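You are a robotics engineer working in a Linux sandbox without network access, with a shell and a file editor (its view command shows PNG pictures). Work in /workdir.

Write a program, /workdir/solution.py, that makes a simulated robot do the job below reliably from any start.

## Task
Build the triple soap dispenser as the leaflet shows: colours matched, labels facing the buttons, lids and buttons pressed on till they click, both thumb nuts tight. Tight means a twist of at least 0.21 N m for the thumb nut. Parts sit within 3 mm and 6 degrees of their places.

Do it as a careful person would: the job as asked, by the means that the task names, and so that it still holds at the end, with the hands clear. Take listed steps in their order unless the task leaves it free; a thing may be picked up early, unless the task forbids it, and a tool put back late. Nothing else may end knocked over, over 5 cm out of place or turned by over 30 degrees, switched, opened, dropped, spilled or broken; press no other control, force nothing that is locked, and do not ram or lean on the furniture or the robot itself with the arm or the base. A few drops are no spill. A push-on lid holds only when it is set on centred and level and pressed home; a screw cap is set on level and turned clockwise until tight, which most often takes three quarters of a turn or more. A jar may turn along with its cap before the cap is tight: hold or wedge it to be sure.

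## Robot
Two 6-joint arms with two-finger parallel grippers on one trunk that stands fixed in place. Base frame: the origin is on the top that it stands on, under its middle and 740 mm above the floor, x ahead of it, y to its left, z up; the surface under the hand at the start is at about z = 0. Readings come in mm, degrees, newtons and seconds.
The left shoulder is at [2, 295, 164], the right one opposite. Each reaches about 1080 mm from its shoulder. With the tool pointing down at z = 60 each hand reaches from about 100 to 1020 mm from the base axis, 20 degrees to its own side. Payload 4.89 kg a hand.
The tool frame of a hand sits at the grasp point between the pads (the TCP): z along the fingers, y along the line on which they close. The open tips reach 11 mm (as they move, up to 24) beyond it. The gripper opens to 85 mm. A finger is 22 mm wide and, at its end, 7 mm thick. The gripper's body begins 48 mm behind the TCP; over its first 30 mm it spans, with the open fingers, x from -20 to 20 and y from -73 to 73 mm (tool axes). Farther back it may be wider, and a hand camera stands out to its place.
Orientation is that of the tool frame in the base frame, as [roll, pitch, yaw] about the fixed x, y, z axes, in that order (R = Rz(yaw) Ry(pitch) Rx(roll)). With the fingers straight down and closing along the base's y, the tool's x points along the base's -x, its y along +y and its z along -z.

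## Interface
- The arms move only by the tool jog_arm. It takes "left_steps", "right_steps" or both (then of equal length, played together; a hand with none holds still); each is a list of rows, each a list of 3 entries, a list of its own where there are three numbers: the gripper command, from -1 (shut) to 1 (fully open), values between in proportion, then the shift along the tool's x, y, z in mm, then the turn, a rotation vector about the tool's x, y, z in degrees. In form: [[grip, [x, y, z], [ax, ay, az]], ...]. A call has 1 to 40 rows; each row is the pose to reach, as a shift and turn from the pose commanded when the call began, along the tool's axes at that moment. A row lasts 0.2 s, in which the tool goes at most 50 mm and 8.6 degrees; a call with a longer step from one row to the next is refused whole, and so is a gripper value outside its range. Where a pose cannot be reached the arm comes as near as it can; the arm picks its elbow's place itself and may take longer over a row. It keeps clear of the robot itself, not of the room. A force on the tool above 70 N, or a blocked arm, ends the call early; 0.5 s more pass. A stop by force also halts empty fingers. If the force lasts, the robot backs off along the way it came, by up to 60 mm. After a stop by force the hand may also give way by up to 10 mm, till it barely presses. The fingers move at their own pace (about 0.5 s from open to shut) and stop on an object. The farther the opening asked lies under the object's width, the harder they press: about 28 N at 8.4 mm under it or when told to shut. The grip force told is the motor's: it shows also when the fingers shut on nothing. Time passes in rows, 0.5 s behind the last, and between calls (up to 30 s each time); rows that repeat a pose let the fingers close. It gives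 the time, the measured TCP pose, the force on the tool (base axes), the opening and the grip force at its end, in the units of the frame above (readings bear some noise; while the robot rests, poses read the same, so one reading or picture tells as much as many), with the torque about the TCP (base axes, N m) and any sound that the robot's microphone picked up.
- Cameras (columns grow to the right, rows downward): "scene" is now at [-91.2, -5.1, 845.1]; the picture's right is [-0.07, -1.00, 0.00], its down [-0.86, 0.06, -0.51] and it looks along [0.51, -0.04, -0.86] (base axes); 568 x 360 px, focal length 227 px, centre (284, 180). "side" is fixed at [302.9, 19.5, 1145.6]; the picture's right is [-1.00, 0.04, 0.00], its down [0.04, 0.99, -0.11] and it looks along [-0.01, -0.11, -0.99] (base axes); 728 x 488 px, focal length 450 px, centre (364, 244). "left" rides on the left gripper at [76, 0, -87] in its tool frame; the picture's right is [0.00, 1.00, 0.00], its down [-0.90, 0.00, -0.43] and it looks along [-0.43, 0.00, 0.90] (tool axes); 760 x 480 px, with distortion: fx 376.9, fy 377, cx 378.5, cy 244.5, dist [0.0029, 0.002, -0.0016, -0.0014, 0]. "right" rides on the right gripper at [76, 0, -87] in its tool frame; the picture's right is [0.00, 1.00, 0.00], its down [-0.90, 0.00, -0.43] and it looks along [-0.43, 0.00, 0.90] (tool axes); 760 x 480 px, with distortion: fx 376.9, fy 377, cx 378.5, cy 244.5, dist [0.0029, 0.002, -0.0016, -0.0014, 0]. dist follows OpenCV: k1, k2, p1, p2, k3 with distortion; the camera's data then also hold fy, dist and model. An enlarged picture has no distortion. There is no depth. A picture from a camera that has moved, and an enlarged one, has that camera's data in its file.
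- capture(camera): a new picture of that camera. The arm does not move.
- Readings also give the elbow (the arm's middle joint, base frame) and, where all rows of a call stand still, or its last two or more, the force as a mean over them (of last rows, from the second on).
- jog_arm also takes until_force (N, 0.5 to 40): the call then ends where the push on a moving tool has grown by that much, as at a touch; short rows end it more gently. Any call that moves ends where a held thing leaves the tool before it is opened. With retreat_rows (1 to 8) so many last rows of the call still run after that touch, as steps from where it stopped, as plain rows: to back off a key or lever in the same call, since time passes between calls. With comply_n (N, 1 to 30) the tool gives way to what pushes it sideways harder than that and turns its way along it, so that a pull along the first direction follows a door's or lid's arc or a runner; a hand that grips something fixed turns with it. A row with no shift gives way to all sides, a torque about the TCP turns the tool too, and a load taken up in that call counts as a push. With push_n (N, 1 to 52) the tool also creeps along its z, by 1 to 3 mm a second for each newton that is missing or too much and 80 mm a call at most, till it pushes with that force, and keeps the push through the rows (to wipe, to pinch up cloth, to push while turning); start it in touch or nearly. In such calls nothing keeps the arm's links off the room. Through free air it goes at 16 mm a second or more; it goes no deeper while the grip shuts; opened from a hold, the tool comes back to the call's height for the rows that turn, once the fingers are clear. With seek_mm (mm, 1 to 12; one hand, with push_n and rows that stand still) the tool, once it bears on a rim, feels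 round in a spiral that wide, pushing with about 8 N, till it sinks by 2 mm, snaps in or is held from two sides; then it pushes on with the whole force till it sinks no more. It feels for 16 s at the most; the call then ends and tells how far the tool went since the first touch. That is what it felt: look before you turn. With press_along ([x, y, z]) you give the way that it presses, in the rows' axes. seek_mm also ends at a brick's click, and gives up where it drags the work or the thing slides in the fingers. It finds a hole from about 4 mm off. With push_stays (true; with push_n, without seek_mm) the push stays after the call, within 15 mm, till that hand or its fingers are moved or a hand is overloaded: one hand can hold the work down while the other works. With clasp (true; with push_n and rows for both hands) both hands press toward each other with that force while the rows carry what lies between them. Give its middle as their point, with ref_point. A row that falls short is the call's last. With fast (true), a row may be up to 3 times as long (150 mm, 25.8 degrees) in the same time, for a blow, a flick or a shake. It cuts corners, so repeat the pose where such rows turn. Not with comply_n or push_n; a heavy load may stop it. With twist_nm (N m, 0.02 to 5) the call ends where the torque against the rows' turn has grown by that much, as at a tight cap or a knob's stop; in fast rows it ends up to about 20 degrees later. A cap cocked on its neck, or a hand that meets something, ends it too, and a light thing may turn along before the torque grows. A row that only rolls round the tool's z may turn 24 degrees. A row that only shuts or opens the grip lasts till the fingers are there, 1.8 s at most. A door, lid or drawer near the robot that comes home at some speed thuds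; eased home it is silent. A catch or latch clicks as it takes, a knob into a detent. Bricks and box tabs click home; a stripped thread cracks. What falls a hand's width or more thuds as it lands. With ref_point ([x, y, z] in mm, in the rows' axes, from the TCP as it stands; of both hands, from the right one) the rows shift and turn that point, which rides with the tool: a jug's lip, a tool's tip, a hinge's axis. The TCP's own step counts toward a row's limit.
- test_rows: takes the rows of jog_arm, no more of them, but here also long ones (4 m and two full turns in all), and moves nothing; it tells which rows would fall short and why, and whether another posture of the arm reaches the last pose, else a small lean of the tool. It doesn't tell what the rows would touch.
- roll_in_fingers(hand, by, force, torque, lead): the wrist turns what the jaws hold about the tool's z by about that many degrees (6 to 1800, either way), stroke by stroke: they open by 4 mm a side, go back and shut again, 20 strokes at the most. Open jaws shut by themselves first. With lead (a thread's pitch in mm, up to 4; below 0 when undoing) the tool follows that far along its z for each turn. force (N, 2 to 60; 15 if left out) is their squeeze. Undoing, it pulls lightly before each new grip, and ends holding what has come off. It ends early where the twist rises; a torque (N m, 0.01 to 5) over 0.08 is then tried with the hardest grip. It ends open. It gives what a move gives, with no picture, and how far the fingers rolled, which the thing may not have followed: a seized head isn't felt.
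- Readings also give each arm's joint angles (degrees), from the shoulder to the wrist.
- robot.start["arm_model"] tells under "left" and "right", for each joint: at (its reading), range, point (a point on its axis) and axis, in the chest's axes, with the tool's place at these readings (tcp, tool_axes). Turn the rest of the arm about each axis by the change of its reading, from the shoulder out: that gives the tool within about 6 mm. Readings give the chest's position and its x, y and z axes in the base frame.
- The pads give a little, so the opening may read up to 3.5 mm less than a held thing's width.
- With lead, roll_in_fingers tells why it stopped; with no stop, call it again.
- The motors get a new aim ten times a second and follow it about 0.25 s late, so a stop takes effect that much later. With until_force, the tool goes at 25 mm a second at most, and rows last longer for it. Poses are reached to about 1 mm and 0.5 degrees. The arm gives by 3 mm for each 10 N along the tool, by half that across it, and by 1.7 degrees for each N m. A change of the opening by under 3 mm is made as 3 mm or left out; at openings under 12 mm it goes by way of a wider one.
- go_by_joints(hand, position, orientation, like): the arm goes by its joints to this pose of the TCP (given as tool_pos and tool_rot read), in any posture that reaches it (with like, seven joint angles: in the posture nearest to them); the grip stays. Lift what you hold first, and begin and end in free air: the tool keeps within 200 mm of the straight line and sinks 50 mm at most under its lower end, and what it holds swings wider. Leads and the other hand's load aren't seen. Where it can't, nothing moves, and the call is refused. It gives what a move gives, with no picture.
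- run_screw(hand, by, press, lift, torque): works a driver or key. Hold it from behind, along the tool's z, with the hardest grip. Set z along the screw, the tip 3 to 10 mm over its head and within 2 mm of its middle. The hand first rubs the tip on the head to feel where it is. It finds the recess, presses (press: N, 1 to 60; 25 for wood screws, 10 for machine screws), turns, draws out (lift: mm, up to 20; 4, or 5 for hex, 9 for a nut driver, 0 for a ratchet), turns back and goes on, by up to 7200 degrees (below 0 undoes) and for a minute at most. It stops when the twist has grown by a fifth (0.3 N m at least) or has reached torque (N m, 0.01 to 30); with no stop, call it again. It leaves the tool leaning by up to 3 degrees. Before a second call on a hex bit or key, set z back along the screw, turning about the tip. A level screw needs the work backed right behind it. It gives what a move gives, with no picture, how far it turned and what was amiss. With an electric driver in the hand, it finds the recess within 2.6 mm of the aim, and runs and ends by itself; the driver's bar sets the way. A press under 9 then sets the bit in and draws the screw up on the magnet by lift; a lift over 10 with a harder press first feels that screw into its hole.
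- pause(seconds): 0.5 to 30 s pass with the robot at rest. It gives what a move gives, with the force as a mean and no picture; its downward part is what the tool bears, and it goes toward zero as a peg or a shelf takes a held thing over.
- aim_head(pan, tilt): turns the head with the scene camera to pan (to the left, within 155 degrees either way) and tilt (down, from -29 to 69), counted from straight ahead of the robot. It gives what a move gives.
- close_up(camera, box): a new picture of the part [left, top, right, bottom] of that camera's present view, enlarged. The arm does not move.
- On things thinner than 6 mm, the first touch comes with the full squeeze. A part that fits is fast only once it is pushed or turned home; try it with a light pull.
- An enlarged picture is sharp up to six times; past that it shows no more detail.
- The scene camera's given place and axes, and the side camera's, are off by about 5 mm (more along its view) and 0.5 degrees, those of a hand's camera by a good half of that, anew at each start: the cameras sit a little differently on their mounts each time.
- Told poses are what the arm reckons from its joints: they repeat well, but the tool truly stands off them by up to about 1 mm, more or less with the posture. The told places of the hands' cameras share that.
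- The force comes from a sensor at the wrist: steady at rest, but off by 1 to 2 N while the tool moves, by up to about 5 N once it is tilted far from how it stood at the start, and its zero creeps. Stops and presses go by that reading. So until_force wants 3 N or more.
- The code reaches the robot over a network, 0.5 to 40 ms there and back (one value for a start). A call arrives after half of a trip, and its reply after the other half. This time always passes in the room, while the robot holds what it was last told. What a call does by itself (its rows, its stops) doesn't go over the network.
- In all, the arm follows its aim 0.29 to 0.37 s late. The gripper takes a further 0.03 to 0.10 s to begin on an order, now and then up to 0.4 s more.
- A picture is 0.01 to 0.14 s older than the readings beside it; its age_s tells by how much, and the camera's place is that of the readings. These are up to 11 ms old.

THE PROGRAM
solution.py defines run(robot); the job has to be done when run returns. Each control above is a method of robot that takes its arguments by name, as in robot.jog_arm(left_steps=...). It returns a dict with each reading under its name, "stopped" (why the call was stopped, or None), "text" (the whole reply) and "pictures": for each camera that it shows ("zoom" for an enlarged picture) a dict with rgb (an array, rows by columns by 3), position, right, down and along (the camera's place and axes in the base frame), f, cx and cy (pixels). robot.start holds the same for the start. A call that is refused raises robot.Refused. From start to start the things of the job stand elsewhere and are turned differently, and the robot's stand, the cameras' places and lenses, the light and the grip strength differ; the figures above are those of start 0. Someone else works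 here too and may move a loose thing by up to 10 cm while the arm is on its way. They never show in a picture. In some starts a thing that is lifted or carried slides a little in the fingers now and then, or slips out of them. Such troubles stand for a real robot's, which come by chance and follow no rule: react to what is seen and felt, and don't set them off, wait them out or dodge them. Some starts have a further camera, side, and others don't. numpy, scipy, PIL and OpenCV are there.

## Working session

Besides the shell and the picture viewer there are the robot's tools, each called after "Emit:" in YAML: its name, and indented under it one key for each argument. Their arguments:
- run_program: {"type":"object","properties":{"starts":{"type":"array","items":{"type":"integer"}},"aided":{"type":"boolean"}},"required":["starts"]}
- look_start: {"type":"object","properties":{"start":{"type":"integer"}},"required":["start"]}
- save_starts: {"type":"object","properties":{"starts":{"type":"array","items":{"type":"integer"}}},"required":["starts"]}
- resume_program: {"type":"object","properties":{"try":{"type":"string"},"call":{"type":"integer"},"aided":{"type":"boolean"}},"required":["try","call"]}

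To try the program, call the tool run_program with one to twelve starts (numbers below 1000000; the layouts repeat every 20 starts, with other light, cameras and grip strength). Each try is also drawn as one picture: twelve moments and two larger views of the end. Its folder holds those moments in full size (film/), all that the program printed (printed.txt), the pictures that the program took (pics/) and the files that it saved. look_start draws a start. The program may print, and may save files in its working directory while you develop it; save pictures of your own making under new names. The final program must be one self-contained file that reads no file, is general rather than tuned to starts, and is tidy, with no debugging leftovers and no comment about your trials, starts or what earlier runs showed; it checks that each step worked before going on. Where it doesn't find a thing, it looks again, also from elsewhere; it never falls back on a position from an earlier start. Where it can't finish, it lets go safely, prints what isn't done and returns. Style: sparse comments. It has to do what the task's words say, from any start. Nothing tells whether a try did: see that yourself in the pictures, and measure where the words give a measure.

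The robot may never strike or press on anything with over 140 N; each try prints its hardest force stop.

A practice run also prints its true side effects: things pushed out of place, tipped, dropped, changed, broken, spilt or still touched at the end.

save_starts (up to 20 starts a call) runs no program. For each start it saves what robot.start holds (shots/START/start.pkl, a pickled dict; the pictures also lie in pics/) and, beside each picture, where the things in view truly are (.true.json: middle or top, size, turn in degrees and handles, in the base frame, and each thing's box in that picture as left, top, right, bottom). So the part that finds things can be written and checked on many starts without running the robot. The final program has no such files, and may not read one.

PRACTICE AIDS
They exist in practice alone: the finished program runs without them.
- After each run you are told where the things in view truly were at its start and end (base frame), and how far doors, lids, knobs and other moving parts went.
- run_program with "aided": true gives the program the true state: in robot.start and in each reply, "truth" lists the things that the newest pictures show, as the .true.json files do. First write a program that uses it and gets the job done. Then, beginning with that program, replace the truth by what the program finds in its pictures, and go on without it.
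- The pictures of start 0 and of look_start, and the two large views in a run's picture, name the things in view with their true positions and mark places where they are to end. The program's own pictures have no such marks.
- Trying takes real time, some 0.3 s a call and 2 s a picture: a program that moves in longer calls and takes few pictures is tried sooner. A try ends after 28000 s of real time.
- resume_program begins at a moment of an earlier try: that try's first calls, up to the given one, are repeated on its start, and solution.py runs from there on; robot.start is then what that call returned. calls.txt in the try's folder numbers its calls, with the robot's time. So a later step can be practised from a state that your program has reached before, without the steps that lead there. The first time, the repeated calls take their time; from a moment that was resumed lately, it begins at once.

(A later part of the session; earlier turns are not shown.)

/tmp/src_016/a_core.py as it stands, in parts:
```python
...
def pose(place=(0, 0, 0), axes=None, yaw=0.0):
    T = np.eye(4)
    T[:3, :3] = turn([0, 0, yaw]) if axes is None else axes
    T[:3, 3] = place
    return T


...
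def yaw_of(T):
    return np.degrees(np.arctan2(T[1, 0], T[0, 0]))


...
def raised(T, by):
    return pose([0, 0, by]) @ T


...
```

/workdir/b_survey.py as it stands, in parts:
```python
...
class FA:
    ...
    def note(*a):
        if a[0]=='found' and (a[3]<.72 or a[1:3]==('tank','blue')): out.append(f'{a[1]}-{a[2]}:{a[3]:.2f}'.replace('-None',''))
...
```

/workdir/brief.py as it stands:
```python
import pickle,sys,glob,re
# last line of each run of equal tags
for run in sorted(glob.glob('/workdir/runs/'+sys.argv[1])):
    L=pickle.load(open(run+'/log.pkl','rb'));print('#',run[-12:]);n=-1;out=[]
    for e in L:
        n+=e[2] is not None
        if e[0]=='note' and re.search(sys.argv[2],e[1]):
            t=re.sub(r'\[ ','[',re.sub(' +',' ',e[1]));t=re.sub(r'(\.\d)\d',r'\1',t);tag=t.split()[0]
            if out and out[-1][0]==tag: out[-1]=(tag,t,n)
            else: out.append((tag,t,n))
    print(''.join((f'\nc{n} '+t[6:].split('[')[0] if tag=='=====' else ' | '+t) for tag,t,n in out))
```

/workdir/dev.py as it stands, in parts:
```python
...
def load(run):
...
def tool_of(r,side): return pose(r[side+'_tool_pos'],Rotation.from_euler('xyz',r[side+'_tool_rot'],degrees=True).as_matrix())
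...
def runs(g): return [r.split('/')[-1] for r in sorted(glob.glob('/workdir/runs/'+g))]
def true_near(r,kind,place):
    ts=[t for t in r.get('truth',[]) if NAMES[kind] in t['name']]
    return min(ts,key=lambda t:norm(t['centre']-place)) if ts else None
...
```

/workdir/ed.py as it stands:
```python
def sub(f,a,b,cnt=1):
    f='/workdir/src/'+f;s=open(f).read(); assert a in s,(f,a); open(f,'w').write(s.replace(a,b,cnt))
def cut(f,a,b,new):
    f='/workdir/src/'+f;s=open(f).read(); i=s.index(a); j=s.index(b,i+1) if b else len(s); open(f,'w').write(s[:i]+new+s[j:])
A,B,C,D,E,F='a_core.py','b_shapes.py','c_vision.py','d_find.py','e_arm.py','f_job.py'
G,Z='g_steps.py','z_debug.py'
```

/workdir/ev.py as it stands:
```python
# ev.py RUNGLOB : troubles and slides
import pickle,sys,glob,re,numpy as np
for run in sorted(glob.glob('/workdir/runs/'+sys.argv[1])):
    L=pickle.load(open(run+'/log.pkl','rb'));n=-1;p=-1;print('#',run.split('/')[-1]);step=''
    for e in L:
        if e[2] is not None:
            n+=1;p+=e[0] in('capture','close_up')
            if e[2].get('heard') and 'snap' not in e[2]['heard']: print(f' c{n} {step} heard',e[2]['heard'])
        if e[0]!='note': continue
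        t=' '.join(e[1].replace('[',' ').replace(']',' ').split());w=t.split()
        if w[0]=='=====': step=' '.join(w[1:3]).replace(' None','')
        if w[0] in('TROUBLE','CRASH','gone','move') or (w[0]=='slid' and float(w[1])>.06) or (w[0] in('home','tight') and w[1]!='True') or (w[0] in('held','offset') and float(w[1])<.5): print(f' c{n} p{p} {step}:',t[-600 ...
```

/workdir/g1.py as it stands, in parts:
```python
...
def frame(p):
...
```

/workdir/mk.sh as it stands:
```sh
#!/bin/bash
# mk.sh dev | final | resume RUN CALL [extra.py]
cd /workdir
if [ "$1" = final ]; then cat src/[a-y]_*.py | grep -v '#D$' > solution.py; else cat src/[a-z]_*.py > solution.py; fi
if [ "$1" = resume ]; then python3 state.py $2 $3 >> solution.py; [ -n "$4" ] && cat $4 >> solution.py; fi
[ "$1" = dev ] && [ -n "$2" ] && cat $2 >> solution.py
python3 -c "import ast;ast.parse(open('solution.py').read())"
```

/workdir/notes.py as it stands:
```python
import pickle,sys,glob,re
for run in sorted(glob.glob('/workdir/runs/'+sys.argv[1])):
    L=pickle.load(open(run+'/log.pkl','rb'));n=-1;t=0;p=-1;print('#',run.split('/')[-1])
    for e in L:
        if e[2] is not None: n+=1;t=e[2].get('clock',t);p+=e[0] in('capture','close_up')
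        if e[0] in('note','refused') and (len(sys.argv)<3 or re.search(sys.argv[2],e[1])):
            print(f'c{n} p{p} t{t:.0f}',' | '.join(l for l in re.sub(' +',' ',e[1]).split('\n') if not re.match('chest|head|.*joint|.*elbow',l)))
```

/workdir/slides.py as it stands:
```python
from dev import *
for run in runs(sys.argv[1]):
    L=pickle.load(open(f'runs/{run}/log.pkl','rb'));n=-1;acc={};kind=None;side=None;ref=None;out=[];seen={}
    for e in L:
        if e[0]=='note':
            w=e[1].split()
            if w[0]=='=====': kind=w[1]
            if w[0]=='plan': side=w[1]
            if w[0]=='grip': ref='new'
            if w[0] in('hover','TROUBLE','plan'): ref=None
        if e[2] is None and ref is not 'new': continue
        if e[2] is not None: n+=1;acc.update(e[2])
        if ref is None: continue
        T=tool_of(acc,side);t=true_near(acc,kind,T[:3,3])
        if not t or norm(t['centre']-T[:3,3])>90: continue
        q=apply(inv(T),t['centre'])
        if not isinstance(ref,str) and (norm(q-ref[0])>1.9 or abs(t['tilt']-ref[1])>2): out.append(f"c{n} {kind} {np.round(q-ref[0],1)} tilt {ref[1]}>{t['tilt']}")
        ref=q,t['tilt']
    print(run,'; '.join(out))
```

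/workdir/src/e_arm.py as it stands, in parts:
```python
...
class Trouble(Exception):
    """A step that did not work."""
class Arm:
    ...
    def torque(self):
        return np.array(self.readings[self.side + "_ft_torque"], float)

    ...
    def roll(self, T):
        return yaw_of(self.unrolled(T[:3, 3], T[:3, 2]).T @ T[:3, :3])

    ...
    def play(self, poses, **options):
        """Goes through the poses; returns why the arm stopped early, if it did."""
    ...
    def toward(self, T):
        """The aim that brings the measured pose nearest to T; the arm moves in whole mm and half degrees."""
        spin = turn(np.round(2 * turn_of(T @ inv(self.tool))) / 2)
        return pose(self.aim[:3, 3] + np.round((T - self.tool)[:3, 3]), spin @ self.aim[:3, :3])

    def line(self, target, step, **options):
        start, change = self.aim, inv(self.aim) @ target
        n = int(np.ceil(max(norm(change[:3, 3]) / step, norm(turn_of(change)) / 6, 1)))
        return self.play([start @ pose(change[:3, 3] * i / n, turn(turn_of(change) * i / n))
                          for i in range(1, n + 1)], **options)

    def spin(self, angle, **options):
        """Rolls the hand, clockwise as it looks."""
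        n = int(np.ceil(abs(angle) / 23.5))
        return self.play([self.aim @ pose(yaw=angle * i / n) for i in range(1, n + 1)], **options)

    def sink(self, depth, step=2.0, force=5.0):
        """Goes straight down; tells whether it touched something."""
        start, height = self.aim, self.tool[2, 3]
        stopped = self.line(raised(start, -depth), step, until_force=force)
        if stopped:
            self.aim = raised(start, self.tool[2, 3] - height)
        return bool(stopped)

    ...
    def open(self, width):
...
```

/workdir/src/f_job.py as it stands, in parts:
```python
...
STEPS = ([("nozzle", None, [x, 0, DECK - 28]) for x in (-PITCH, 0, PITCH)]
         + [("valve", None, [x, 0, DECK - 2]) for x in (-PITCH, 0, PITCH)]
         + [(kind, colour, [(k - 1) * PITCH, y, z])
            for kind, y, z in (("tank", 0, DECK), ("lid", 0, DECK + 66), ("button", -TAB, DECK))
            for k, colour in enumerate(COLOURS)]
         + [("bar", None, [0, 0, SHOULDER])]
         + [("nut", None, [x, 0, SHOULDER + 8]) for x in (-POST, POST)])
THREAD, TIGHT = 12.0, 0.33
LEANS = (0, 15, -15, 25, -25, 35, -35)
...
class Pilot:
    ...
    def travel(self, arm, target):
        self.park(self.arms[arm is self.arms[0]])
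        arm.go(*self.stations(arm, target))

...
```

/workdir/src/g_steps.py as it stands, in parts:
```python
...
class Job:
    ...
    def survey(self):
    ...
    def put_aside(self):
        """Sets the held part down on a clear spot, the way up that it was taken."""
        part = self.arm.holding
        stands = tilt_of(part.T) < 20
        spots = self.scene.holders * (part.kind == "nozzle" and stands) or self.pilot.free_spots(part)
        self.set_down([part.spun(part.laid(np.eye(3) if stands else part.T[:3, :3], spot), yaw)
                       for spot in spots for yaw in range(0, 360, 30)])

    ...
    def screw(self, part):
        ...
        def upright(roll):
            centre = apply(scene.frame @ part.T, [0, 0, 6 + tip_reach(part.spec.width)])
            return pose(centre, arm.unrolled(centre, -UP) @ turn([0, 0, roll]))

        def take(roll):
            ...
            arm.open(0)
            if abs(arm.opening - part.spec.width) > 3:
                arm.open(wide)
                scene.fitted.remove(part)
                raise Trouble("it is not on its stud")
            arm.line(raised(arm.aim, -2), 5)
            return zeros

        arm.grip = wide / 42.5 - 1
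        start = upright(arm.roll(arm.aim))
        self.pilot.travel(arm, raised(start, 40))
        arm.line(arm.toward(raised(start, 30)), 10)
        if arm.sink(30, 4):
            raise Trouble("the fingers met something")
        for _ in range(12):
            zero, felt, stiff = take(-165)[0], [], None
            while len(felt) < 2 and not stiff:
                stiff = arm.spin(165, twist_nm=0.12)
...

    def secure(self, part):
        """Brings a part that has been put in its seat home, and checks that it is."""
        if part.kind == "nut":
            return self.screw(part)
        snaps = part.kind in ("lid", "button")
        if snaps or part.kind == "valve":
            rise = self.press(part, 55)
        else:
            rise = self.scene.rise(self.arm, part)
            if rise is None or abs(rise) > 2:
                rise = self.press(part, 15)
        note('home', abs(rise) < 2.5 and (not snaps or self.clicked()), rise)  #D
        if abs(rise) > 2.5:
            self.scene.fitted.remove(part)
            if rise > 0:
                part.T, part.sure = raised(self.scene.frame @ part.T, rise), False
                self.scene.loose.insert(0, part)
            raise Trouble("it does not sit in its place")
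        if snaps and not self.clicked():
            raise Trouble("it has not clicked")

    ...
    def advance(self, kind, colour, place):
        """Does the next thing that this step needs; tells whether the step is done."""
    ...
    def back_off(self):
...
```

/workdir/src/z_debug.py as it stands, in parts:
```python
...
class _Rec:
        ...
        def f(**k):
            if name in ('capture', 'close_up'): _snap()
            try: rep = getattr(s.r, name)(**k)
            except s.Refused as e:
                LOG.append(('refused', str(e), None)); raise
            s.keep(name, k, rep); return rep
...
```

Emit:
run_program:
  starts: [121,124,128,112,113,114]
  aided: true

```text
start 121: the program ran to its end; ended at 1259 s after 847 calls; force stops 0; side effects: none; picture: runs/019_start121/film.png
truly, at the start (base frame, mm): dispenser frame middle [345.0, -36.0, 97.0], turned -14.0 degrees; dispenser nozzle middle [374.0, 414.0, 26.0], turned -93.0 degrees; rubber valve middle [289.0, 418.0, 20.0], turned -93.0 degrees; soap tank middle [469.0, 323.0, 40.0], turned -93.0 degrees; dispenser nozzle middle [370.0, 328.0, 26.0], turned -93.0 degrees; rubber valve middle [285.0, 332.0, 20.0], turned -93.0 degrees; soap tank middle [465.0, 237.0, 40.0], turned -93.0 degrees; dispenser nozzle middle [365.0, 242.0, 26.0], turned -93.0 degrees; rubber valve middle [280.0, 246.0, 20.0], turned -93.0 degrees; soap tank middle [474.0, 409.0, 40.0], turned -93.0 degrees; lock bar middle [487.0, -344.0, 17.0], turned -88.0 degrees; tank lid middle [415.0, -433.0, 16.0], turned -88.0 degrees; push button middle [338.0, -437.0, 17.0], turned -88.0 degrees; tank lid middle [408.0, -262.0, 16.0], turned -88.0 degrees; push button middle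 [335.0, -351.0, 17.0], turned -88.0 degrees; tank lid middle [412.0, -347.0, 16.0], turned -88.0 degrees
truly, at the end (base frame, mm): dispenser frame middle [345.0, -37.0, 97.0], turned -14.0 degrees; rubber valve middle [345.0, -37.0, 92.0], turned -137.0 degrees; soap tank middle [277.0, -19.0, 114.0], turned -14.0 degrees; dispenser nozzle middle [412.0, -54.0, 72.0], turned -167.0 degrees; soap tank middle [345.0, -36.0, 114.0], turned -14.0 degrees; dispenser nozzle middle [345.0, -37.0, 72.0], turned -152.0 degrees; rubber valve middle [413.0, -54.0, 92.0], turned -122.0 degrees; soap tank middle [413.0, -54.0, 114.0], turned -14.0 degrees; lock bar middle [345.0, -36.0, 173.0], turned -14.0 degrees; tank lid middle [277.0, -19.0, 156.0], turned -104.0 degrees; push button middle [265.0, -65.0, 91.0], turned -14.0 degrees; tank lid middle [345.0, -36.0, 156.0], turned -14.0 degrees; push button middle [333.0, -82.0, 91.0], turned -14.0 degrees; tank lid middle [413.0, -54.0, 156.0], turned -104.0 degrees; push button middle [401.0, -100.0, 91.0], turned -14.0 degrees; thumb nut middle [236.0, -9.0, 185.0], turned -113.0 degrees
done 18
real 1770 cpu 204

start 124: the program ran to its end; ended at 1281 s after 842 calls; force stops 0; side effects: none; picture: runs/019_start124/film.png
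truly, at the start (base frame, mm): dispenser frame middle [416.0, -34.0, 97.0], turned -95.0 degrees; dispenser nozzle middle [353.0, 373.0, 26.0], turned -100.0 degrees; rubber valve middle [270.0, 387.0, 20.0], turned -100.0 degrees; soap tank middle [437.0, 270.0, 40.0], turned -100.0 degrees; dispenser nozzle middle [338.0, 288.0, 26.0], turned -100.0 degrees; rubber valve middle [255.0, 303.0, 20.0], turned -100.0 degrees; soap tank middle [422.0, 186.0, 40.0], turned -100.0 degrees; dispenser nozzle middle [323.0, 203.0, 26.0], turned -100.0 degrees; rubber valve middle [240.0, 218.0, 20.0], turned -100.0 degrees; soap tank middle [452.0, 355.0, 40.0], turned -100.0 degrees; lock bar middle [472.0, -384.0, 17.0], turned -100.0 degrees; tank lid middle [384.0, -456.0, 16.0], turned -100.0 degrees; push button middle [308.0, -443.0, 17.0], turned -100.0 degrees; tank lid middle [413.0, -286.0, 16.0], turned -100.0 degrees; push button middle [322.0, -358.0, 17.0], turned -100.0 degrees; tank lid middle [398.0, -371.0, 16.0], turned -100.0 degrees
truly, at the end (base frame, mm): dispenser frame middle [415.0, -34.0, 97.0], turned -95.0 degrees; dispenser nozzle middle [421.0, 37.0, 72.0], turned -74.0 degrees; rubber valve middle [421.0, 36.0, 92.0], turned -150.0 degrees; soap tank middle [421.0, 36.0, 114.0], turned -95.0 degrees; dispenser nozzle middle [409.0, -104.0, 72.0], turned -151.0 degrees; rubber valve middle [410.0, -103.0, 92.0], turned -136.0 degrees; soap tank middle [415.0, -34.0, 114.0], turned -95.0 degrees; dispenser nozzle middle [415.0, -34.0, 72.0], turned -136.0 degrees; rubber valve middle [415.0, -34.0, 92.0], turned -135.0 degrees; soap tank middle [409.0, -103.0, 114.0], turned -95.0 degrees; lock bar middle [415.0, -34.0, 173.0], turned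 85.0 degrees; tank lid middle [421.0, 36.0, 156.0], turned -5.0 degrees; push button middle [374.0, 40.0, 91.0], turned -95.0 degrees; tank lid middle [415.0, -34.0, 156.0], turned -95.0 degrees; push button middle [369.0, -30.0, 91.0], turned -95.0 degrees; tank lid middle [409.0, -103.0, 156.0], turned -5.0 degrees
done 18
real 1820 cpu 210

start 128: the program ran to its end; ended at 1256 s after 878 calls; force stops 0; side effects: none; picture: runs/019_start128/film.png
truly, at the start (base frame, mm): dispenser frame middle [350.0, -31.0, 97.0], turned -159.0 degrees; dispenser nozzle middle [353.0, 348.0, 26.0], turned -94.0 degrees; rubber valve middle [268.0, 355.0, 20.0], turned -94.0 degrees; soap tank middle [446.0, 255.0, 40.0], turned -94.0 degrees; dispenser nozzle middle [346.0, 263.0, 26.0], turned -94.0 degrees; rubber valve middle [261.0, 269.0, 20.0], turned -94.0 degrees; soap tank middle [439.0, 169.0, 40.0], turned -94.0 degrees; dispenser nozzle middle [339.0, 177.0, 26.0], turned -94.0 degrees; rubber valve middle [255.0, 183.0, 20.0], turned -94.0 degrees; soap tank middle [452.0, 341.0, 40.0], turned -94.0 degrees; lock bar middle [464.0, -297.0, 17.0], turned -86.0 degrees; tank lid middle [395.0, -388.0, 16.0], turned -86.0 degrees; push button middle [318.0, -393.0, 17.0], turned -86.0 degrees; tank lid middle [383.0, -216.0, 16.0], turned -86.0 degrees; push button middle [313.0, -308.0, 17.0], turned -86.0 degrees; tank lid middle [389.0, -302.0, 16.0], turned -86.0 degrees
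truly, at the end (base frame, mm): dispenser frame middle [350.0, -32.0, 97.0], turned -159.0 degrees; dispenser nozzle middle [350.0, -32.0, 72.0], turned -132.0 degrees; rubber valve middle [350.0, -32.0, 92.0], turned -134.0 degrees; soap tank middle [415.0, -7.0, 114.0], turned -159.0 degrees; dispenser nozzle middle [285.0, -57.0, 72.0], turned -118.0 degrees; rubber valve middle [415.0, -7.0, 92.0], turned -111.0 degrees; soap tank middle [350.0, -32.0, 114.0], turned -159.0 degrees; dispenser nozzle middle [415.0, -7.0, 72.0], turned -104.0 degrees; rubber valve middle [285.0, -57.0, 92.0], turned 166.0 degrees; soap tank middle [284.0, -57.0, 114.0], turned -159.0 degrees; lock bar middle [351.0, -32.0, 173.0], turned 21.0 degrees; tank lid middle [415.0, -7.0, 156.0], turned -69.0 degrees; push button middle [399.0, 37.0, 91.0], turned -159.0 degrees; tank lid middle [350.0, -32.0, 156.0], turned -69.0 degrees; push button middle [333.0, 12.0, 91.0], turned -159.0 degrees; tank lid middle [284.0, -57.0, 156.0], turned -69.0 degrees
done 18
real 1837 cpu 205

start 112: the program ran to its end; ended at 1361 s after 937 calls; force stops 0; side effects: none; picture: runs/019_start112/film.png
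truly, at the start (base frame, mm): dispenser frame middle [382.0, 14.0, 97.0], turned -21.0 degrees; dispenser nozzle middle [370.0, 432.0, 26.0], turned -94.0 degrees; rubber valve middle [285.0, 438.0, 20.0], turned -94.0 degrees; soap tank middle [463.0, 339.0, 40.0], turned -94.0 degrees; dispenser nozzle middle [364.0, 346.0, 26.0], turned -94.0 degrees; rubber valve middle [279.0, 352.0, 20.0], turned -94.0 degrees; soap tank middle [457.0, 253.0, 40.0], turned -94.0 degrees; dispenser nozzle middle [358.0, 261.0, 26.0], turned -94.0 degrees; rubber valve middle [273.0, 267.0, 20.0], turned -94.0 degrees; soap tank middle [470.0, 425.0, 40.0], turned -94.0 degrees; lock bar middle [466.0, -329.0, 17.0], turned -94.0 degrees; tank lid middle [385.0, -409.0, 16.0], turned -94.0 degrees; push button middle [308.0, -404.0, 17.0], turned -94.0 degrees; tank lid middle [397.0, -238.0, 16.0], turned -94.0 degrees; push button middle [314.0, -318.0, 17.0], turned -94.0 degrees; tank lid middle [391.0, -324.0, 16.0], turned -94.0 degrees
truly, at the end (base frame, mm): dispenser frame middle [382.0, 13.0, 97.0], turned -21.0 degrees; rubber valve middle [447.0, -12.0, 92.0], turned 79.0 degrees; soap tank middle [317.0, 39.0, 114.0], turned -21.0 degrees; dispenser nozzle middle [382.0, 13.0, 72.0], turned -176.0 degrees; rubber valve middle [382.0, 14.0, 92.0], turned -176.0 degrees; soap tank middle [382.0, 13.0, 114.0], turned -21.0 degrees; dispenser nozzle middle [447.0, -12.0, 72.0], turned -165.0 degrees; rubber valve middle [317.0, 39.0, 92.0], turned 90.0 degrees; soap tank middle [447.0, -12.0, 114.0], turned -21.0 degrees; lock bar middle [382.0, 13.0, 173.0], turned -22.0 degrees; tank lid middle [317.0, 39.0, 156.0], turned -111.0 degrees; push button middle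 [299.0, -5.0, 91.0], turned -21.0 degrees; tank lid middle [382.0, 13.0, 156.0], turned -21.0 degrees; push button middle [365.0, -30.0, 91.0], turned -21.0 degrees; tank lid middle [447.0, -12.0, 157.0], turned -111.0 degrees; push button middle [430.0, -56.0, 91.0], turned -21.0 degrees
done 18
real 2090 cpu 202

start 113: the program ran to its end; ended at 1249 s after 821 calls; force stops 0; side effects: none; picture: runs/019_start113/film.png
truly, at the start (base frame, mm): dispenser frame middle [381.0, 19.0, 97.0], turned 32.0 degrees; dispenser nozzle middle [369.0, 405.0, 26.0], turned -92.0 degrees; rubber valve middle [284.0, 407.0, 20.0], turned -92.0 degrees; soap tank middle [466.0, 316.0, 40.0], turned -92.0 degrees; dispenser nozzle middle [366.0, 319.0, 26.0], turned -92.0 degrees; rubber valve middle [281.0, 321.0, 20.0], turned -92.0 degrees; soap tank middle [464.0, 230.0, 40.0], turned -92.0 degrees; dispenser nozzle middle [364.0, 233.0, 26.0], turned -92.0 degrees; rubber valve middle [279.0, 235.0, 20.0], turned -92.0 degrees; soap tank middle [469.0, 402.0, 40.0], turned -92.0 degrees; lock bar middle [489.0, -256.0, 17.0], turned -86.0 degrees; tank lid middle [421.0, -347.0, 16.0], turned -86.0 degrees; push button middle [344.0, -353.0, 17.0], turned -86.0 degrees; tank lid middle [407.0, -176.0, 16.0], turned -86.0 degrees; push button middle [337.0, -268.0, 17.0], turned -86.0 degrees; tank lid middle [414.0, -262.0, 16.0], turned -86.0 degrees
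truly, at the end (base frame, mm): dispenser frame middle [381.0, 18.0, 97.0], turned 31.0 degrees; rubber valve middle [381.0, 18.0, 92.0], turned -165.0 degrees; soap tank middle [322.0, -19.0, 114.0], turned 31.0 degrees; dispenser nozzle middle [440.0, 55.0, 72.0], turned -105.0 degrees; rubber valve middle [440.0, 55.0, 92.0], turned -120.0 degrees; soap tank middle [381.0, 18.0, 114.0], turned 32.0 degrees; dispenser nozzle middle [381.0, 18.0, 72.0], turned -90.0 degrees; soap tank middle [440.0, 55.0, 114.0], turned 32.0 degrees; lock bar middle [381.0, 18.0, 173.0], turned 31.0 degrees; tank lid middle [322.0, -19.0, 156.0], turned -59.0 degrees; push button middle [346.0, -58.0, 91.0], turned 31.0 degrees; tank lid middle [381.0, 18.0, 156.0], turned -58.0 degrees; push button middle [406.0, -22.0, 91.0], turned 32.0 degrees; tank lid middle [440.0, 55.0, 156.0], turned -59.0 degrees; push button middle [465.0, 15.0, 91.0], turned 32.0 degrees; thumb nut middle [285.0, -40.0, 185.0], turned -87.0 degrees
done 18
real 1730 cpu 215

start 114: the program ran to its end; ended at 1259 s after 857 calls; force stops 0; side effects: none; picture: runs/019_start114/film.png
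truly, at the start (base frame, mm): dispenser frame middle [345.0, 46.0, 97.0], turned -170.0 degrees; dispenser nozzle middle [318.0, 371.0, 26.0], turned -89.0 degrees; rubber valve middle [233.0, 370.0, 20.0], turned -89.0 degrees; soap tank middle [420.0, 287.0, 40.0], turned -89.0 degrees; dispenser nozzle middle [320.0, 285.0, 26.0], turned -89.0 degrees; rubber valve middle [235.0, 284.0, 20.0], turned -89.0 degrees; soap tank middle [422.0, 201.0, 40.0], turned -89.0 degrees; dispenser nozzle middle [322.0, 199.0, 26.0], turned -89.0 degrees; rubber valve middle [237.0, 198.0, 20.0], turned -89.0 degrees; soap tank middle [418.0, 373.0, 40.0], turned -89.0 degrees; lock bar middle [472.0, -283.0, 17.0], turned -79.0 degrees; tank lid middle [415.0, -382.0, 16.0], turned -79.0 degrees; push button middle [340.0, -397.0, 17.0], turned -79.0 degrees; tank lid middle [381.0, -213.0, 16.0], turned -79.0 degrees; push button middle [323.0, -313.0, 17.0], turned -79.0 degrees; tank lid middle [398.0, -298.0, 16.0], turned -79.0 degrees
truly, at the end (base frame, mm): dispenser frame middle [345.0, 45.0, 97.0], turned -170.0 degrees; dispenser nozzle middle [414.0, 57.0, 72.0], turned -140.0 degrees; rubber valve middle [276.0, 33.0, 91.0], turned -78.0 degrees; soap tank middle [414.0, 57.0, 114.0], turned -169.0 degrees; dispenser nozzle middle [276.0, 32.0, 72.0], turned -124.0 degrees; rubber valve middle [414.0, 58.0, 91.0], turned 146.0 degrees; soap tank middle [345.0, 45.0, 114.0], turned -170.0 degrees; dispenser nozzle middle [345.0, 45.0, 72.0], turned -109.0 degrees; rubber valve middle [345.0, 44.0, 92.0], turned -91.0 degrees; soap tank middle [276.0, 32.0, 114.0], turned -170.0 degrees; lock bar middle [346.0, 45.0, 173.0], turned 10.0 degrees; tank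 lid middle [414.0, 57.0, 156.0], turned -79.0 degrees; push button middle [406.0, 103.0, 91.0], turned -170.0 degrees; tank lid middle [345.0, 45.0, 156.0], turned -80.0 degrees; push button middle [337.0, 91.0, 91.0], turned -170.0 degrees; tank lid middle [276.0, 32.0, 156.0], turned -80.0 degrees
done 18
real 1755 cpu 214
```

```bash
cd /workdir && sed -i 's/^for run in sorted/C={}\nfor run in sorted/' ev.py && cat > evs.sh <<'E'
python3 ev.py "$1" | cut -c1-${3:-150} | awk -v m=${2:-14} 'BEGIN{n=0} /^#/{n=0} {if(n++<m)print}'
E
sh evs.sh '019*'
```

```text
# 019_start112
 c654 p119 nut: move nut 0.1 -0.07 0.43
# 019_start113
 c372 p77 lid red: TROUBLE it is not where it was
# 019_start114
 c621 p118 nut: move nut 0.43 -0.57 0.34
 c749 p129 nut: move nut -0.03 -0.23 0.12
# 019_start121
 c621 p120 nut: move nut -0.31 0.08 0.61
 c744 p131 nut: move nut -0.23 0.49 2.26
# 019_start124
 c614 p114 nut: move nut 0.25 0.11 0.17
 c737 p125 nut: move nut 0.19 0.21 0.23
# 019_start128
 c666 p116 nut: move nut 0.57 0.13 1.99
```

```bash
cd /workdir && rm -rf /tmp/src_019 && cp -r src /tmp/src_019 && ls runs/019_start113/film | tail -4 && python3 brief.py '019*' '^twist|^half' | cut -c1-260; python3 slides.py '019*' | cut -c1-150 | head -20; python3 - <<'E'
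import pickle,glob,re,numpy as np,collections
D=collections.defaultdict(list)
for run in sorted(glob.glob('runs/019*')):
    for e in pickle.load(open(run+'/log.pkl','rb')):
        if e[0]!='note': continue
        w=e[1].replace('[',' ').replace(']',' ').split()
        if w[0]=='=====': k=w[1];more=0
        if w[0]=='more': more+=1
        if w[0]=='down': D[k].append([np.hypot(float(w[1]),float(w[2])),float(w[3]),more])
for k,v in D.items(): v=np.array(v);print(k,v.mean(0).round(1),v.max(0).round(1))
E
```

```text
08_768s.png
09_900s.png
10_1107s.png
11_1249s.png
# 019_start112
 | half [1.2 1.4 -0.3] [4.2 3.3 0.4] -0.0 28.8 True  | twist 0.3  | half [0.2 -0.1 0.4] [-0.9 0.3 1.6] -0.1 28.8 True  | twist 0.1  | half [0.5 0.1 -0.4 ] [0.9 0.7 0. ] -0.2 29.2 True  | twist 0.2  | half [-0.0 0.1 0.3] [0.7 0.3 0.3] -0.2 28.8 True  | twist 0.
# 019_start113
 | half [-0.0 0.0 -0.7] [0.3 1.3 0.1] -0.2 28.8 True  | twist 0.4  | half [0.0 0.0 -0.5] [-1.4 0.1 0.6] -0.3 28.8 True  | twist 0.4 
# 019_start114
 | half [-0.2 -0.5 -0.2] [1. -0.2 -0.1] -0.0 29.6 True  | twist 0.3  | half [0.3 -0.0 -0.4 ] [2. 0.6 0.7] -0.2 28.9 True  | twist 0.3 
# 019_start121
 | half [-0.3 0.0 -0.3] [0.1 0. 0.8] -0.1 28.8 True  | twist 0.3  | half [0.1 -0.4 -0.4] [-1.1 -0.1 1.3] -0.3 28.8 True  | twist 0.3 
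# 019_start124
 | half [0.0 -0.3 -0.5] [-0.4 0.8 0.1] -0.1 28.8 True  | twist 0.3  | half [0.2 0.1 -0.4 ] [1.4 0. 0.1] -0.2 28.8 True  | twist 0.3 
# 019_start128
 | half [-0.0 0.0 -0.3] [1.3 1.2 1. ] -0.2 29.1 True  | twist 0.3  | half [-0.9 -0.1 -0.4] [-3.2 -1.3 0.3] -0.0 29.4 True  | twist 0.3 
019_start112 c205 valve [-0.1 -0.5 -0.5] tilt 0>8; c206 valve [ 0.6 -0.   0.9] tilt 8>0; c581 button [ 1.1 -0.8 -5.6] tilt 0>0; c582 button [-1.3  0.4
019_start113 c570 button [ 0.3  2.3 -5.7] tilt 0>0; c571 button [ 0.2 -1.4 -4.9] tilt 0>0
019_start114 c161 valve [-0.4  0.3  2.6] tilt 1>0; c562 button [ 0.   0.3 -4.1] tilt 0>0; c563 button [-0.5 -0.3 -5.3] tilt 0>0
019_start121 c558 button [ 0.3 -0.2 -4.4] tilt 0>0; c559 button [ 0.4  0.3 -5.2] tilt 0>0
019_start124 c553 button [ 1.1  1.4 -6.2] tilt 0>0; c554 button [-0.7 -1.3 -4. ] tilt 0>0
019_start128 c289 tank [-0.2 -1.1  2.9] tilt 0>1; c604 button [ 0.7  1.1 -6.2] tilt 0>0; c605 button [ 0.3 -0.2 -4.6] tilt 0>0
nozzle [0.5 0.3 1.2] [1.  0.8 8. ]
valve [0.7 0.3 7.2] [ 1.6  1.2 11. ]
tank [0.6 0.4 2. ] [ 1.1  1.2 17. ]
lid [0.6 1.3 6.1] [ 1.4  1.7 25. ]
button [0.9 1.1 4.8] [ 1.7  1.3 14. ]
bar [ 0.7 -0.6  0.2] [1.4 0.5 1. ]
nut [0.4 9.9 1. ] [ 1.3 12.6  5. ]/workdir/slides.py:11: SyntaxWarning: "is not" with 'str' literal. Did you mean "!="?
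  if e[2] is None and ref is not 'new': continue
```

View /workdir/runs/019_start113/film.png

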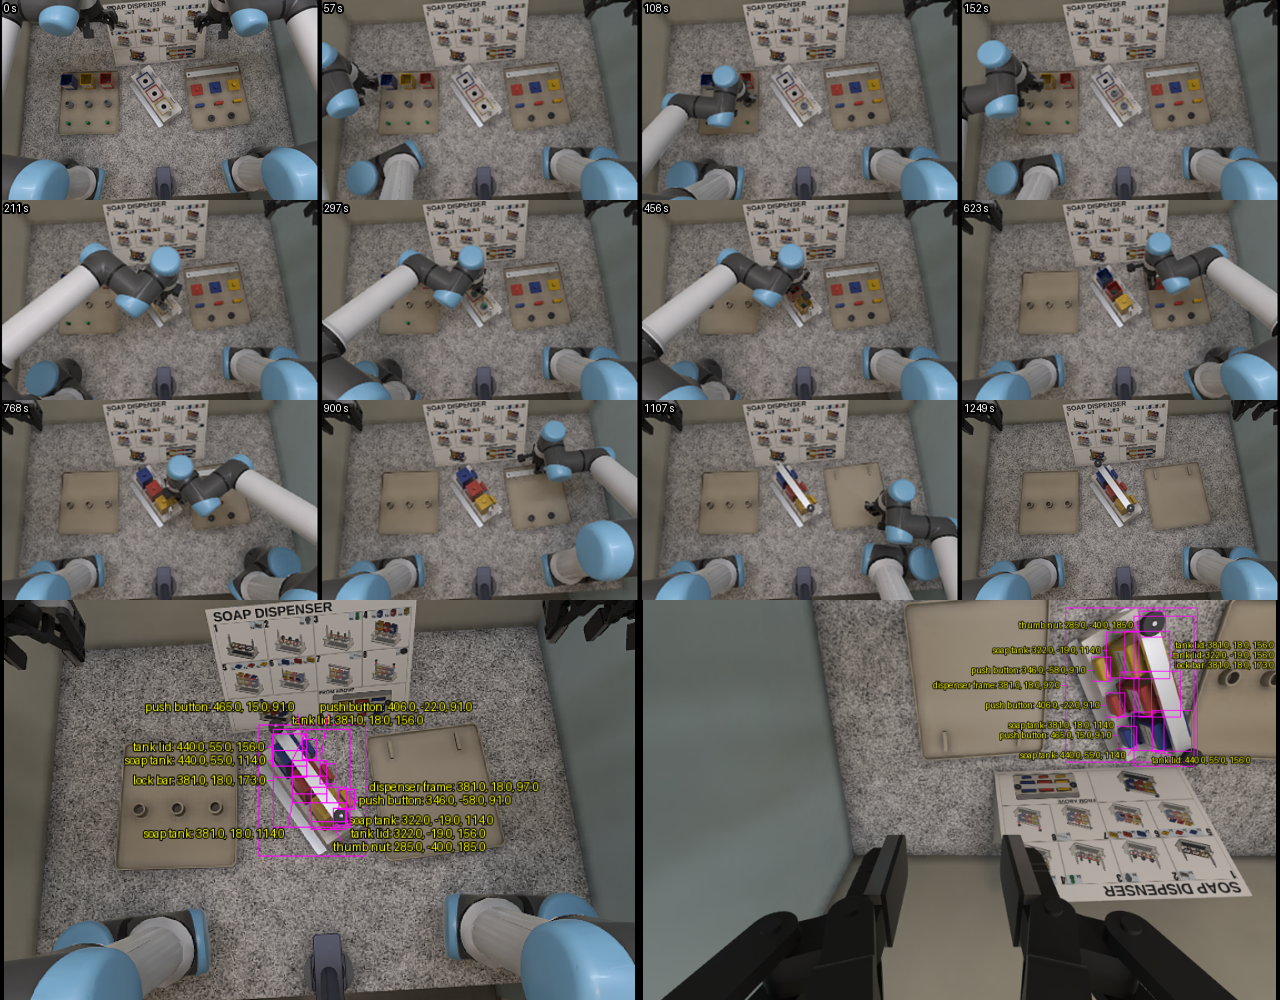

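```bash
cd /workdir && python3 notes.py '019*112' '^twist|^half|^offset|=====.*nut|^touch|^down|^frame True' | sed -n '/===== nut/,$p' | awk '{if($4=="twist"){printf "%s ",$5}else{print ""; printf "%s | ",$0}}' | cut -c1-230 | tail -42
```

```text
c635 p115 t940 ===== nut None [-112.0, 0, 177.0] | 
c656 p119 t976 ===== nut None [-112.0, 0, 177.0] | 
c677 p125 t1005 frame True 0.61 [381.85 14.01 0.06] -21.34 moved [-0.2 0.24 -0.13] | 
c680 p125 t1013 touch -3.63 [-0.3 -0.4 0.3] | 
c680 p125 t1013 down [ 0.31 -0.06 8.37] | 
c691 p125 t1029 half [-0.86 -0.55 0.57] [-4.2 -0.7 4.9] 0.01 29.50 False  | 
c692 p125 t1032 half [-0.14 0.32 -0.14] [0. 3. 1.8] -0.03 29.50 False  | 
c700 p125 t1044 half [0.83 0.69 0.68] [3.7 1.5 4. ] 0.00 29.90 False  | 
c701 p125 t1046 half [-0.17 -0.73 0.07] [-0.3 -0.7 2.9] -0.01 29.90 False  | 
c709 p125 t1058 half [-0.97 -0.99 0.21] [-4. -3.5 3.3] 0.00 29.90 False  | 
c710 p125 t1060 half [ 0.1 0.7 -0.52] [-0.3 -0.6 3. ] -0.01 29.90 False  | 
c718 p125 t1072 half [ 0.38 0.69 -0.15] [0.2 2.8 4.7] 0.00 29.90 False  | 
c719 p125 t1074 half [ 0.2 -0.12 -1.1 ] [-0.6 -0.3 3.2] 0.00 29.90 False  | 
c727 p125 t1086 half [-0.69 -0.25 -0.27] [-4.6 0.2 2.5] -0.02 29.90 False  | 
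c728 p125 t1088 half [ 0.04 0.37 -0.82] [-0.3 3.5 2. ] -0.01 29.90 False  | 
c736 p125 t1101 half [ 0.67 -0.48 -0.11] [ 3.7 -1.4 2.1] 0.00 29.90 False  | 
c737 p125 t1103 half [ 0.47 -0.31 -0.53] [ 0.7 -0.8 2.9] -0.04 29.90 False  | 
c745 p125 t1115 half [-0.61 -0.63 0.33] [-1.4 -4.9 5.5] 0.02 29.90 False  | 
c746 p125 t1116 half [ 1.25 1.49 -0.38] [4.2 3.3 0.4] -0.07 28.80 True  | 
c749 p126 t1119 offset 0.75 [-0.51 0.05 0.04] | 0.09 0.11 0.12 0.20 0.26 0.30 0.33 0.36 
c762 p126 t1133 ===== nut None [112.0, 0, 177.0] | 
c785 p132 t1167 frame True 0.79 [381.84 14.14 0.15] -21.46 moved [ 0.19 -0.01 0.07] | 
c788 p132 t1173 touch -3.37 [-0.5 0.2 0.2] | 
c788 p132 t1173 down [0.37 0.06 8.63] | 
c799 p132 t1189 half [-0.48 -0.09 0.57] [-1. -1.3 4.7] 0.01 29.20 False  | 
c800 p132 t1191 half [-0.21 -0.08 -0.22] [-0.3 -0.2 2.8] 0.02 29.20 False  | 
c808 p132 t1203 half [ 0.31 0.47 -0.55] [0.4 2.4 2.5] -0.02 29.20 False  | 
c809 p132 t1205 half [-0.37 -0.02 -1.04] [-0.4 0.5 2.6] -0.01 29.20 False  | 
c817 p132 t1217 half [ 0.58 0.27 -0.42] [0.8 2.7 1.8] -0.01 29.20 False  | 
c818 p132 t1219 half [-0.4 -0.33 -0.92] [0. 0.7 2.8] -0.01 29.20 False  | 
c826 p132 t1231 half [0.25 0.22 0.18] [0.4 2.9 3.8] -0.02 29.20 False  | 
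c827 p132 t1234 half [-0.57 -0.48 -0.53] [-0.8 -0.1 2.7] 0.00 29.20 False  | 
c835 p132 t1245 half [0.43 0.34 0.25] [-0.4 1.8 4.5] -0.03 29.20 False  | 
c836 p132 t1247 half [-0.33 -0.63 -0.5 ] [-1. 0.1 3. ] -0.01 29.20 False  | 
c844 p132 t1259 half [ 0.48 -0.03 0.16] [-0.4 -1.3 4.6] -0.01 29.20 False  | 
c845 p132 t1261 half [-0.29 -0.31 -0.29] [-0.1 -0.1 3.1] 0.01 29.20 False  | 
c853 p132 t1272 half [ 0.24 -0.1 0.46] [-0.9 0.3 1.6] -0.14 28.80 True  | 
c856 p133 t1274 offset 0.68 [-0.65 0.22 0.27] | 0.08 0.09 0.11 0.12 0.13 0.11 0.14 0.12 0.17 0.16 0.15 0.16 0.18 0.18 0.18 0.18 0.20 0.21 0.18 0.19 
c886 p133 t1304 half [ 0.58 0.14 -0.4 ] [0.9 0.7 0. ] -0.21 29.20 True  | 
c889 p134 t1306 offset 0.70 [-0.7 0.09 0.8 ] | 0.08 0.14 0.18 0.22 0.23 0.21 0.22 0.24 0.25 0.24 0.23 0.23 0.24 0.22 0.17 0.22 0.22 0.28 0.24 0.26 
c919 p134 t1337 half [-0.02 0.16 0.33] [0.7 0.3 0.3] -0.28 28.80 True  | 
c922 p135 t1340 offset 0.71 [-0.71 0.04 0.58] | 0.27 0.27 0.28 0.29 0.26 0.33 0.31 0.34 
```

```bash
cd /workdir && cat > t1.py <<'E'
from dev import *
L,P=load('019_start112');n=-1
for e in L:
    if e[2] is None: continue
    n+=1;r=e[2]
    if (752<n<762 or 856<n<932) and n%3==0:
        T=tool_of(r,'right');t=true_near(r,'nut',T[:3,3]);f=[x for x in r['truth'] if 'frame' in x['name']]
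        print(n,T[:3,3],round(yaw_of(T),1),r['right_opening'],r['right_grasp_force'],r['right_contact_force'],r['right_ft_torque'][2],t and (t['centre'],t['yaw']),f and f[0]['yaw'])
print(t)
for run in runs('019*')+runs('018*10[79]'):
    L,P=load(run);print(run[-3:],max(e[2]['right_grasp_force'] for e in L if e[2] is not None),' '.join(e[1].split()[1][1:] if e[1][0]=='t' else '|' for e in L if e[0]=='note' and (e[1].startswith('twist') or e[1].startswith('===== nut')))[:150])
E
python3 t1.py
```

```text
753 [277.8  54.4 206.6] -29.2 29.2 30.5 [-2.2, -5.1, 5.1] 0.0 None -21.0
756 [277.8  54.2 206.5] -37.9 29.2 31.4 [-1.9, -5.1, 5.4] 0.09 None -21.0
759 [277.6  54.2 206.5] -46.6 29.2 31.2 [-1.6, -5.4, 5.0] 0.27 None -21.0
858 [486.  -27.2 207. ] -50.9 39.2 0.0 [-0.7, 0.0, -0.2] -0.04 None -21.0
861 [485.9 -27.3 207.1] -53.9 29.5 30.9 [-1.8, -1.1, 5.0] 0.04 None -21.0
864 [485.9 -27.3 207.1] -62.7 29.5 30.4 [-1.8, -1.2, 4.2] 0.08 None -21.0
867 [485.8 -27.3 207. ] -71.7 29.5 30.8 [-1.8, -1.2, 4.4] 0.1 None -21.0
870 [485.7 -27.1 206.8] -80.5 29.2 30.7 [-1.6, -1.4, 5.0] 0.12 None -21.0
873 [485.7 -27.1 206.7] -89.5 29.2 30.7 [-1.9, -1.1, 4.3] 0.14 None -21.0
876 [485.7 -27.1 206.7] -98.7 29.2 31.0 [-1.4, -0.9, 2.7] 0.14 None -21.0
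879 [485.6 -27.1 206.6] -107.5 29.2 31.5 [-0.6, -0.6, 2.9] 0.14 None -21.0
882 [486.3 -27.3 205.4] 15.0 39.2 0.1 [-0.8, -0.7, -0.3] -0.02 None -21.0
885 [486.2 -27.1 206.7] 14.5 29.5 31.0 [-1.6, -1.2, 4.9] -0.1 None -21.0
888 [486.4 -27.2 206.4] 4.2 39.2 0.0 [-0.7, -0.3, -0.4] -0.01 None -21.0
891 [486.4 -27.2 206.3] -50.6 39.2 0.1 [-1.0, -0.3, 0.3] -0.03 None -21.0
894 [486.2 -27.5 206.3] -53.6 29.2 31.0 [-1.9, -1.5, 4.0] 0.05 None -21.0
897 [486.1 -27.5 206.1] -62.0 29.2 30.9 [-3.3, -4.8, 5.0] 0.19 None -21.0
900 [485.9 -27.3 205.8] -71.2 28.8 30.9 [-3.1, -4.7, 4.7] 0.19 None -21.0
903 [485.8 -27.3 205.7] -80.3 28.8 31.1 [-0.5, -0.5, 1.6] 0.21 None -21.0
906 [485.8 -27.4 205.7] -89.0 28.8 31.2 [-1.2, -0.9, 2.9] 0.21 None -21.0
909 [485.7 -27.3 205.5] -97.9 29.2 31.2 [-3.4, -1.3, 3.5] 0.19 None -21.0
912 [485.7 -27.3 205.4] -106.9 29.2 31.3 [-3.6, -1.4, 3.5] 0.21 None -21.0
915 [486.5 -27.6 203.8] 15.8 39.2 0.1 [-0.9, -0.2, 0.0] -0.01 None -21.0
918 [486.3 -27.  207.3] 14.2 29.2 30.9 [-2.0, -1.4, 4.7] -0.05 None -21.0
921 [486.5 -27.  207.2] 13.1 39.2 0.1 [-0.3, -0.1, -0.4] -0.03 None -21.0
924 [486.5 -27.  207.1] -50.7 39.2 0.0 [-0.3, -0.2, -0.4] -0.04 None -21.0
927 [486.1 -27.4 207. ] -53.1 29.2 30.9 [-1.0, -1.2, 3.8] 0.23 None -21.0
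930 [486.1 -27.4 206.9] -62.0 29.2 30.8 [-1.6, -1.6, 4.3] 0.25 None -21.0
None
112 31.6 | | .09 .11 .12 .20 .26 .30 .33 .36 | .08 .09 .11 .12 .13 .11 .14 .12 .17 .16 .15 .16 .18 .18 .18 .18 .20 .21 .18 .19 .08 .14 .18 .22 .23 .21 .22 .24 
113 32.6 | .25 .40 | .48
114 40.7 | | .14 .17 .22 .25 .28 .29 .37 | | .30 .35
121 44.6 | | .27 .29 .39 | | .38
124 38.6 | | .26 .21 .29 .34 | | .24 .28 .33 .37
128 32.5 | | .32 .35 | .15 .18 .17 .21 .27 .34
107 33.5 | | .43 | | .35
109 25.7 | | .28 .30 .39 | | .35
```

```bash
cd /workdir && cat > t1.py <<'E'
from ed import *
sub(E,'''    def spin(self, angle, **options):
        """Rolls the hand, clockwise as it looks."""
        n = int(np.ceil(abs(angle) / 23.5))''','''    def spin(self, angle, step=23.5, **options):
        """Rolls the hand, clockwise as it looks."""
        n = int(np.ceil(abs(angle) / step))''')
sub(F,'THREAD, TIGHT = 12.0, 0.33','THREAD = 12.0\nTIGHT, TIGHT_ENOUGH = 0.33, 0.26  # N m')
cut(G,'''        arm.grip = wide / 42.5 - 1
''','''    def secure(''','''        def stroke(step):
            zero, felt, stopped = take(-165)[0], [], None
            while len(felt) < 2 and not stopped:
                stopped = arm.spin(165, step, twist_nm=0.12)
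                felt.append((arm.tool - upright(0))[:3, 3] + 0.1 * (arm.force - zero))
                note('half', felt[-1], arm.force - zero, arm.torque[2], arm.opening, bool(stopped), arm.heard)  #D
            scene.frame = pose([*np.mean(felt, 0)[:2], 0]) @ scene.frame
            return stopped

        def tighten():
            zero, most = take(-100)[1], 0.0
            for _ in range(25):
                arm.spin(2.5)
                most = max(most, (arm.torque - zero)[2])
                note('twist', (arm.torque - zero)[2], arm.heard)  #D
                if most > TIGHT:
                    break
            return most

        arm.grip = wide / 42.5 - 1
        start = upright(arm.roll(arm.aim))
        self.pilot.travel(arm, raised(start, 40))
        arm.line(arm.toward(raised(start, 30)), 10)
        if arm.sink(30, 4):
            raise Trouble("the fingers met something")
        stiff, twist = False, 0.0
        for _ in range(15):
            rise = scene.rise(arm, part) or 0.0
            if not stiff:
                stiff = stroke(23.5 if rise > 2.5 else 9)
            elif rise > 4:  # cocked on the thread
                take(165)
                stiff = arm.spin(-330)
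            else:
                twist = tighten()
                stiff = twist > 0.1
            arm.open(wide)
            if twist > TIGHT:
                break
        if twist < TIGHT_ENOUGH:
            raise Trouble("it does not get tight")

''')
E
python3 t1.py; cat > x_drop.py <<'E'

DROPS = [0, 3, 6, 9, 12, 15, 16]
HEIGHTS = [25, 45, 60]
def _main(job):
    rng = np.random.default_rng(int(abs(job.arms[0].aim[0, 3] * 10 + job.arms[0].wide.focal[0] * 1000)))
    job.survey()
    for arm in job.arms: arm.leaflet = job.scene.frame[0, 3] + 150
    go, pending = Arm.go, []
    def leaky(arm, *st, **k):
        if pending and arm.holding:
            h = pending.pop(); note('DROP', h)
            go(arm, raised(arm.aim, h), **k); arm.open(arm.span + 8); arm.play([raised(arm.aim, 40)]); arm.open(0)
            st = [arm.aim]
        go(arm, *st, **k)
    Arm.go = leaky
    for i in DROPS:
        kind, colour, place = STEPS[i]; pending[:] = [rng.choice(HEIGHTS)]; job.done = len(job.scene.fitted); why = []
        for arm in job.arms: arm.heard = ''
        for n in range(8):
            note('=====', kind, colour, place)
            try:
                if job.advance(kind, colour, place): why = ['ok']; break
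            except Trouble as t:
                note('TROUBLE', t); why.append(str(t)); job.back_off()
                if why.count(why[-1]) > 2 or 'nowhere' in why[-1]: break
            except Exception as e:
                note('CRASH', _tb.format_exc()); why.append('CRASH'); job.back_off(); break
        print(kind, n, why[-1:], end='; ')
        if job.arm.holding: job.put_aside()
E
./mk.sh dev x_drop.py
```

```text
(no output)
```

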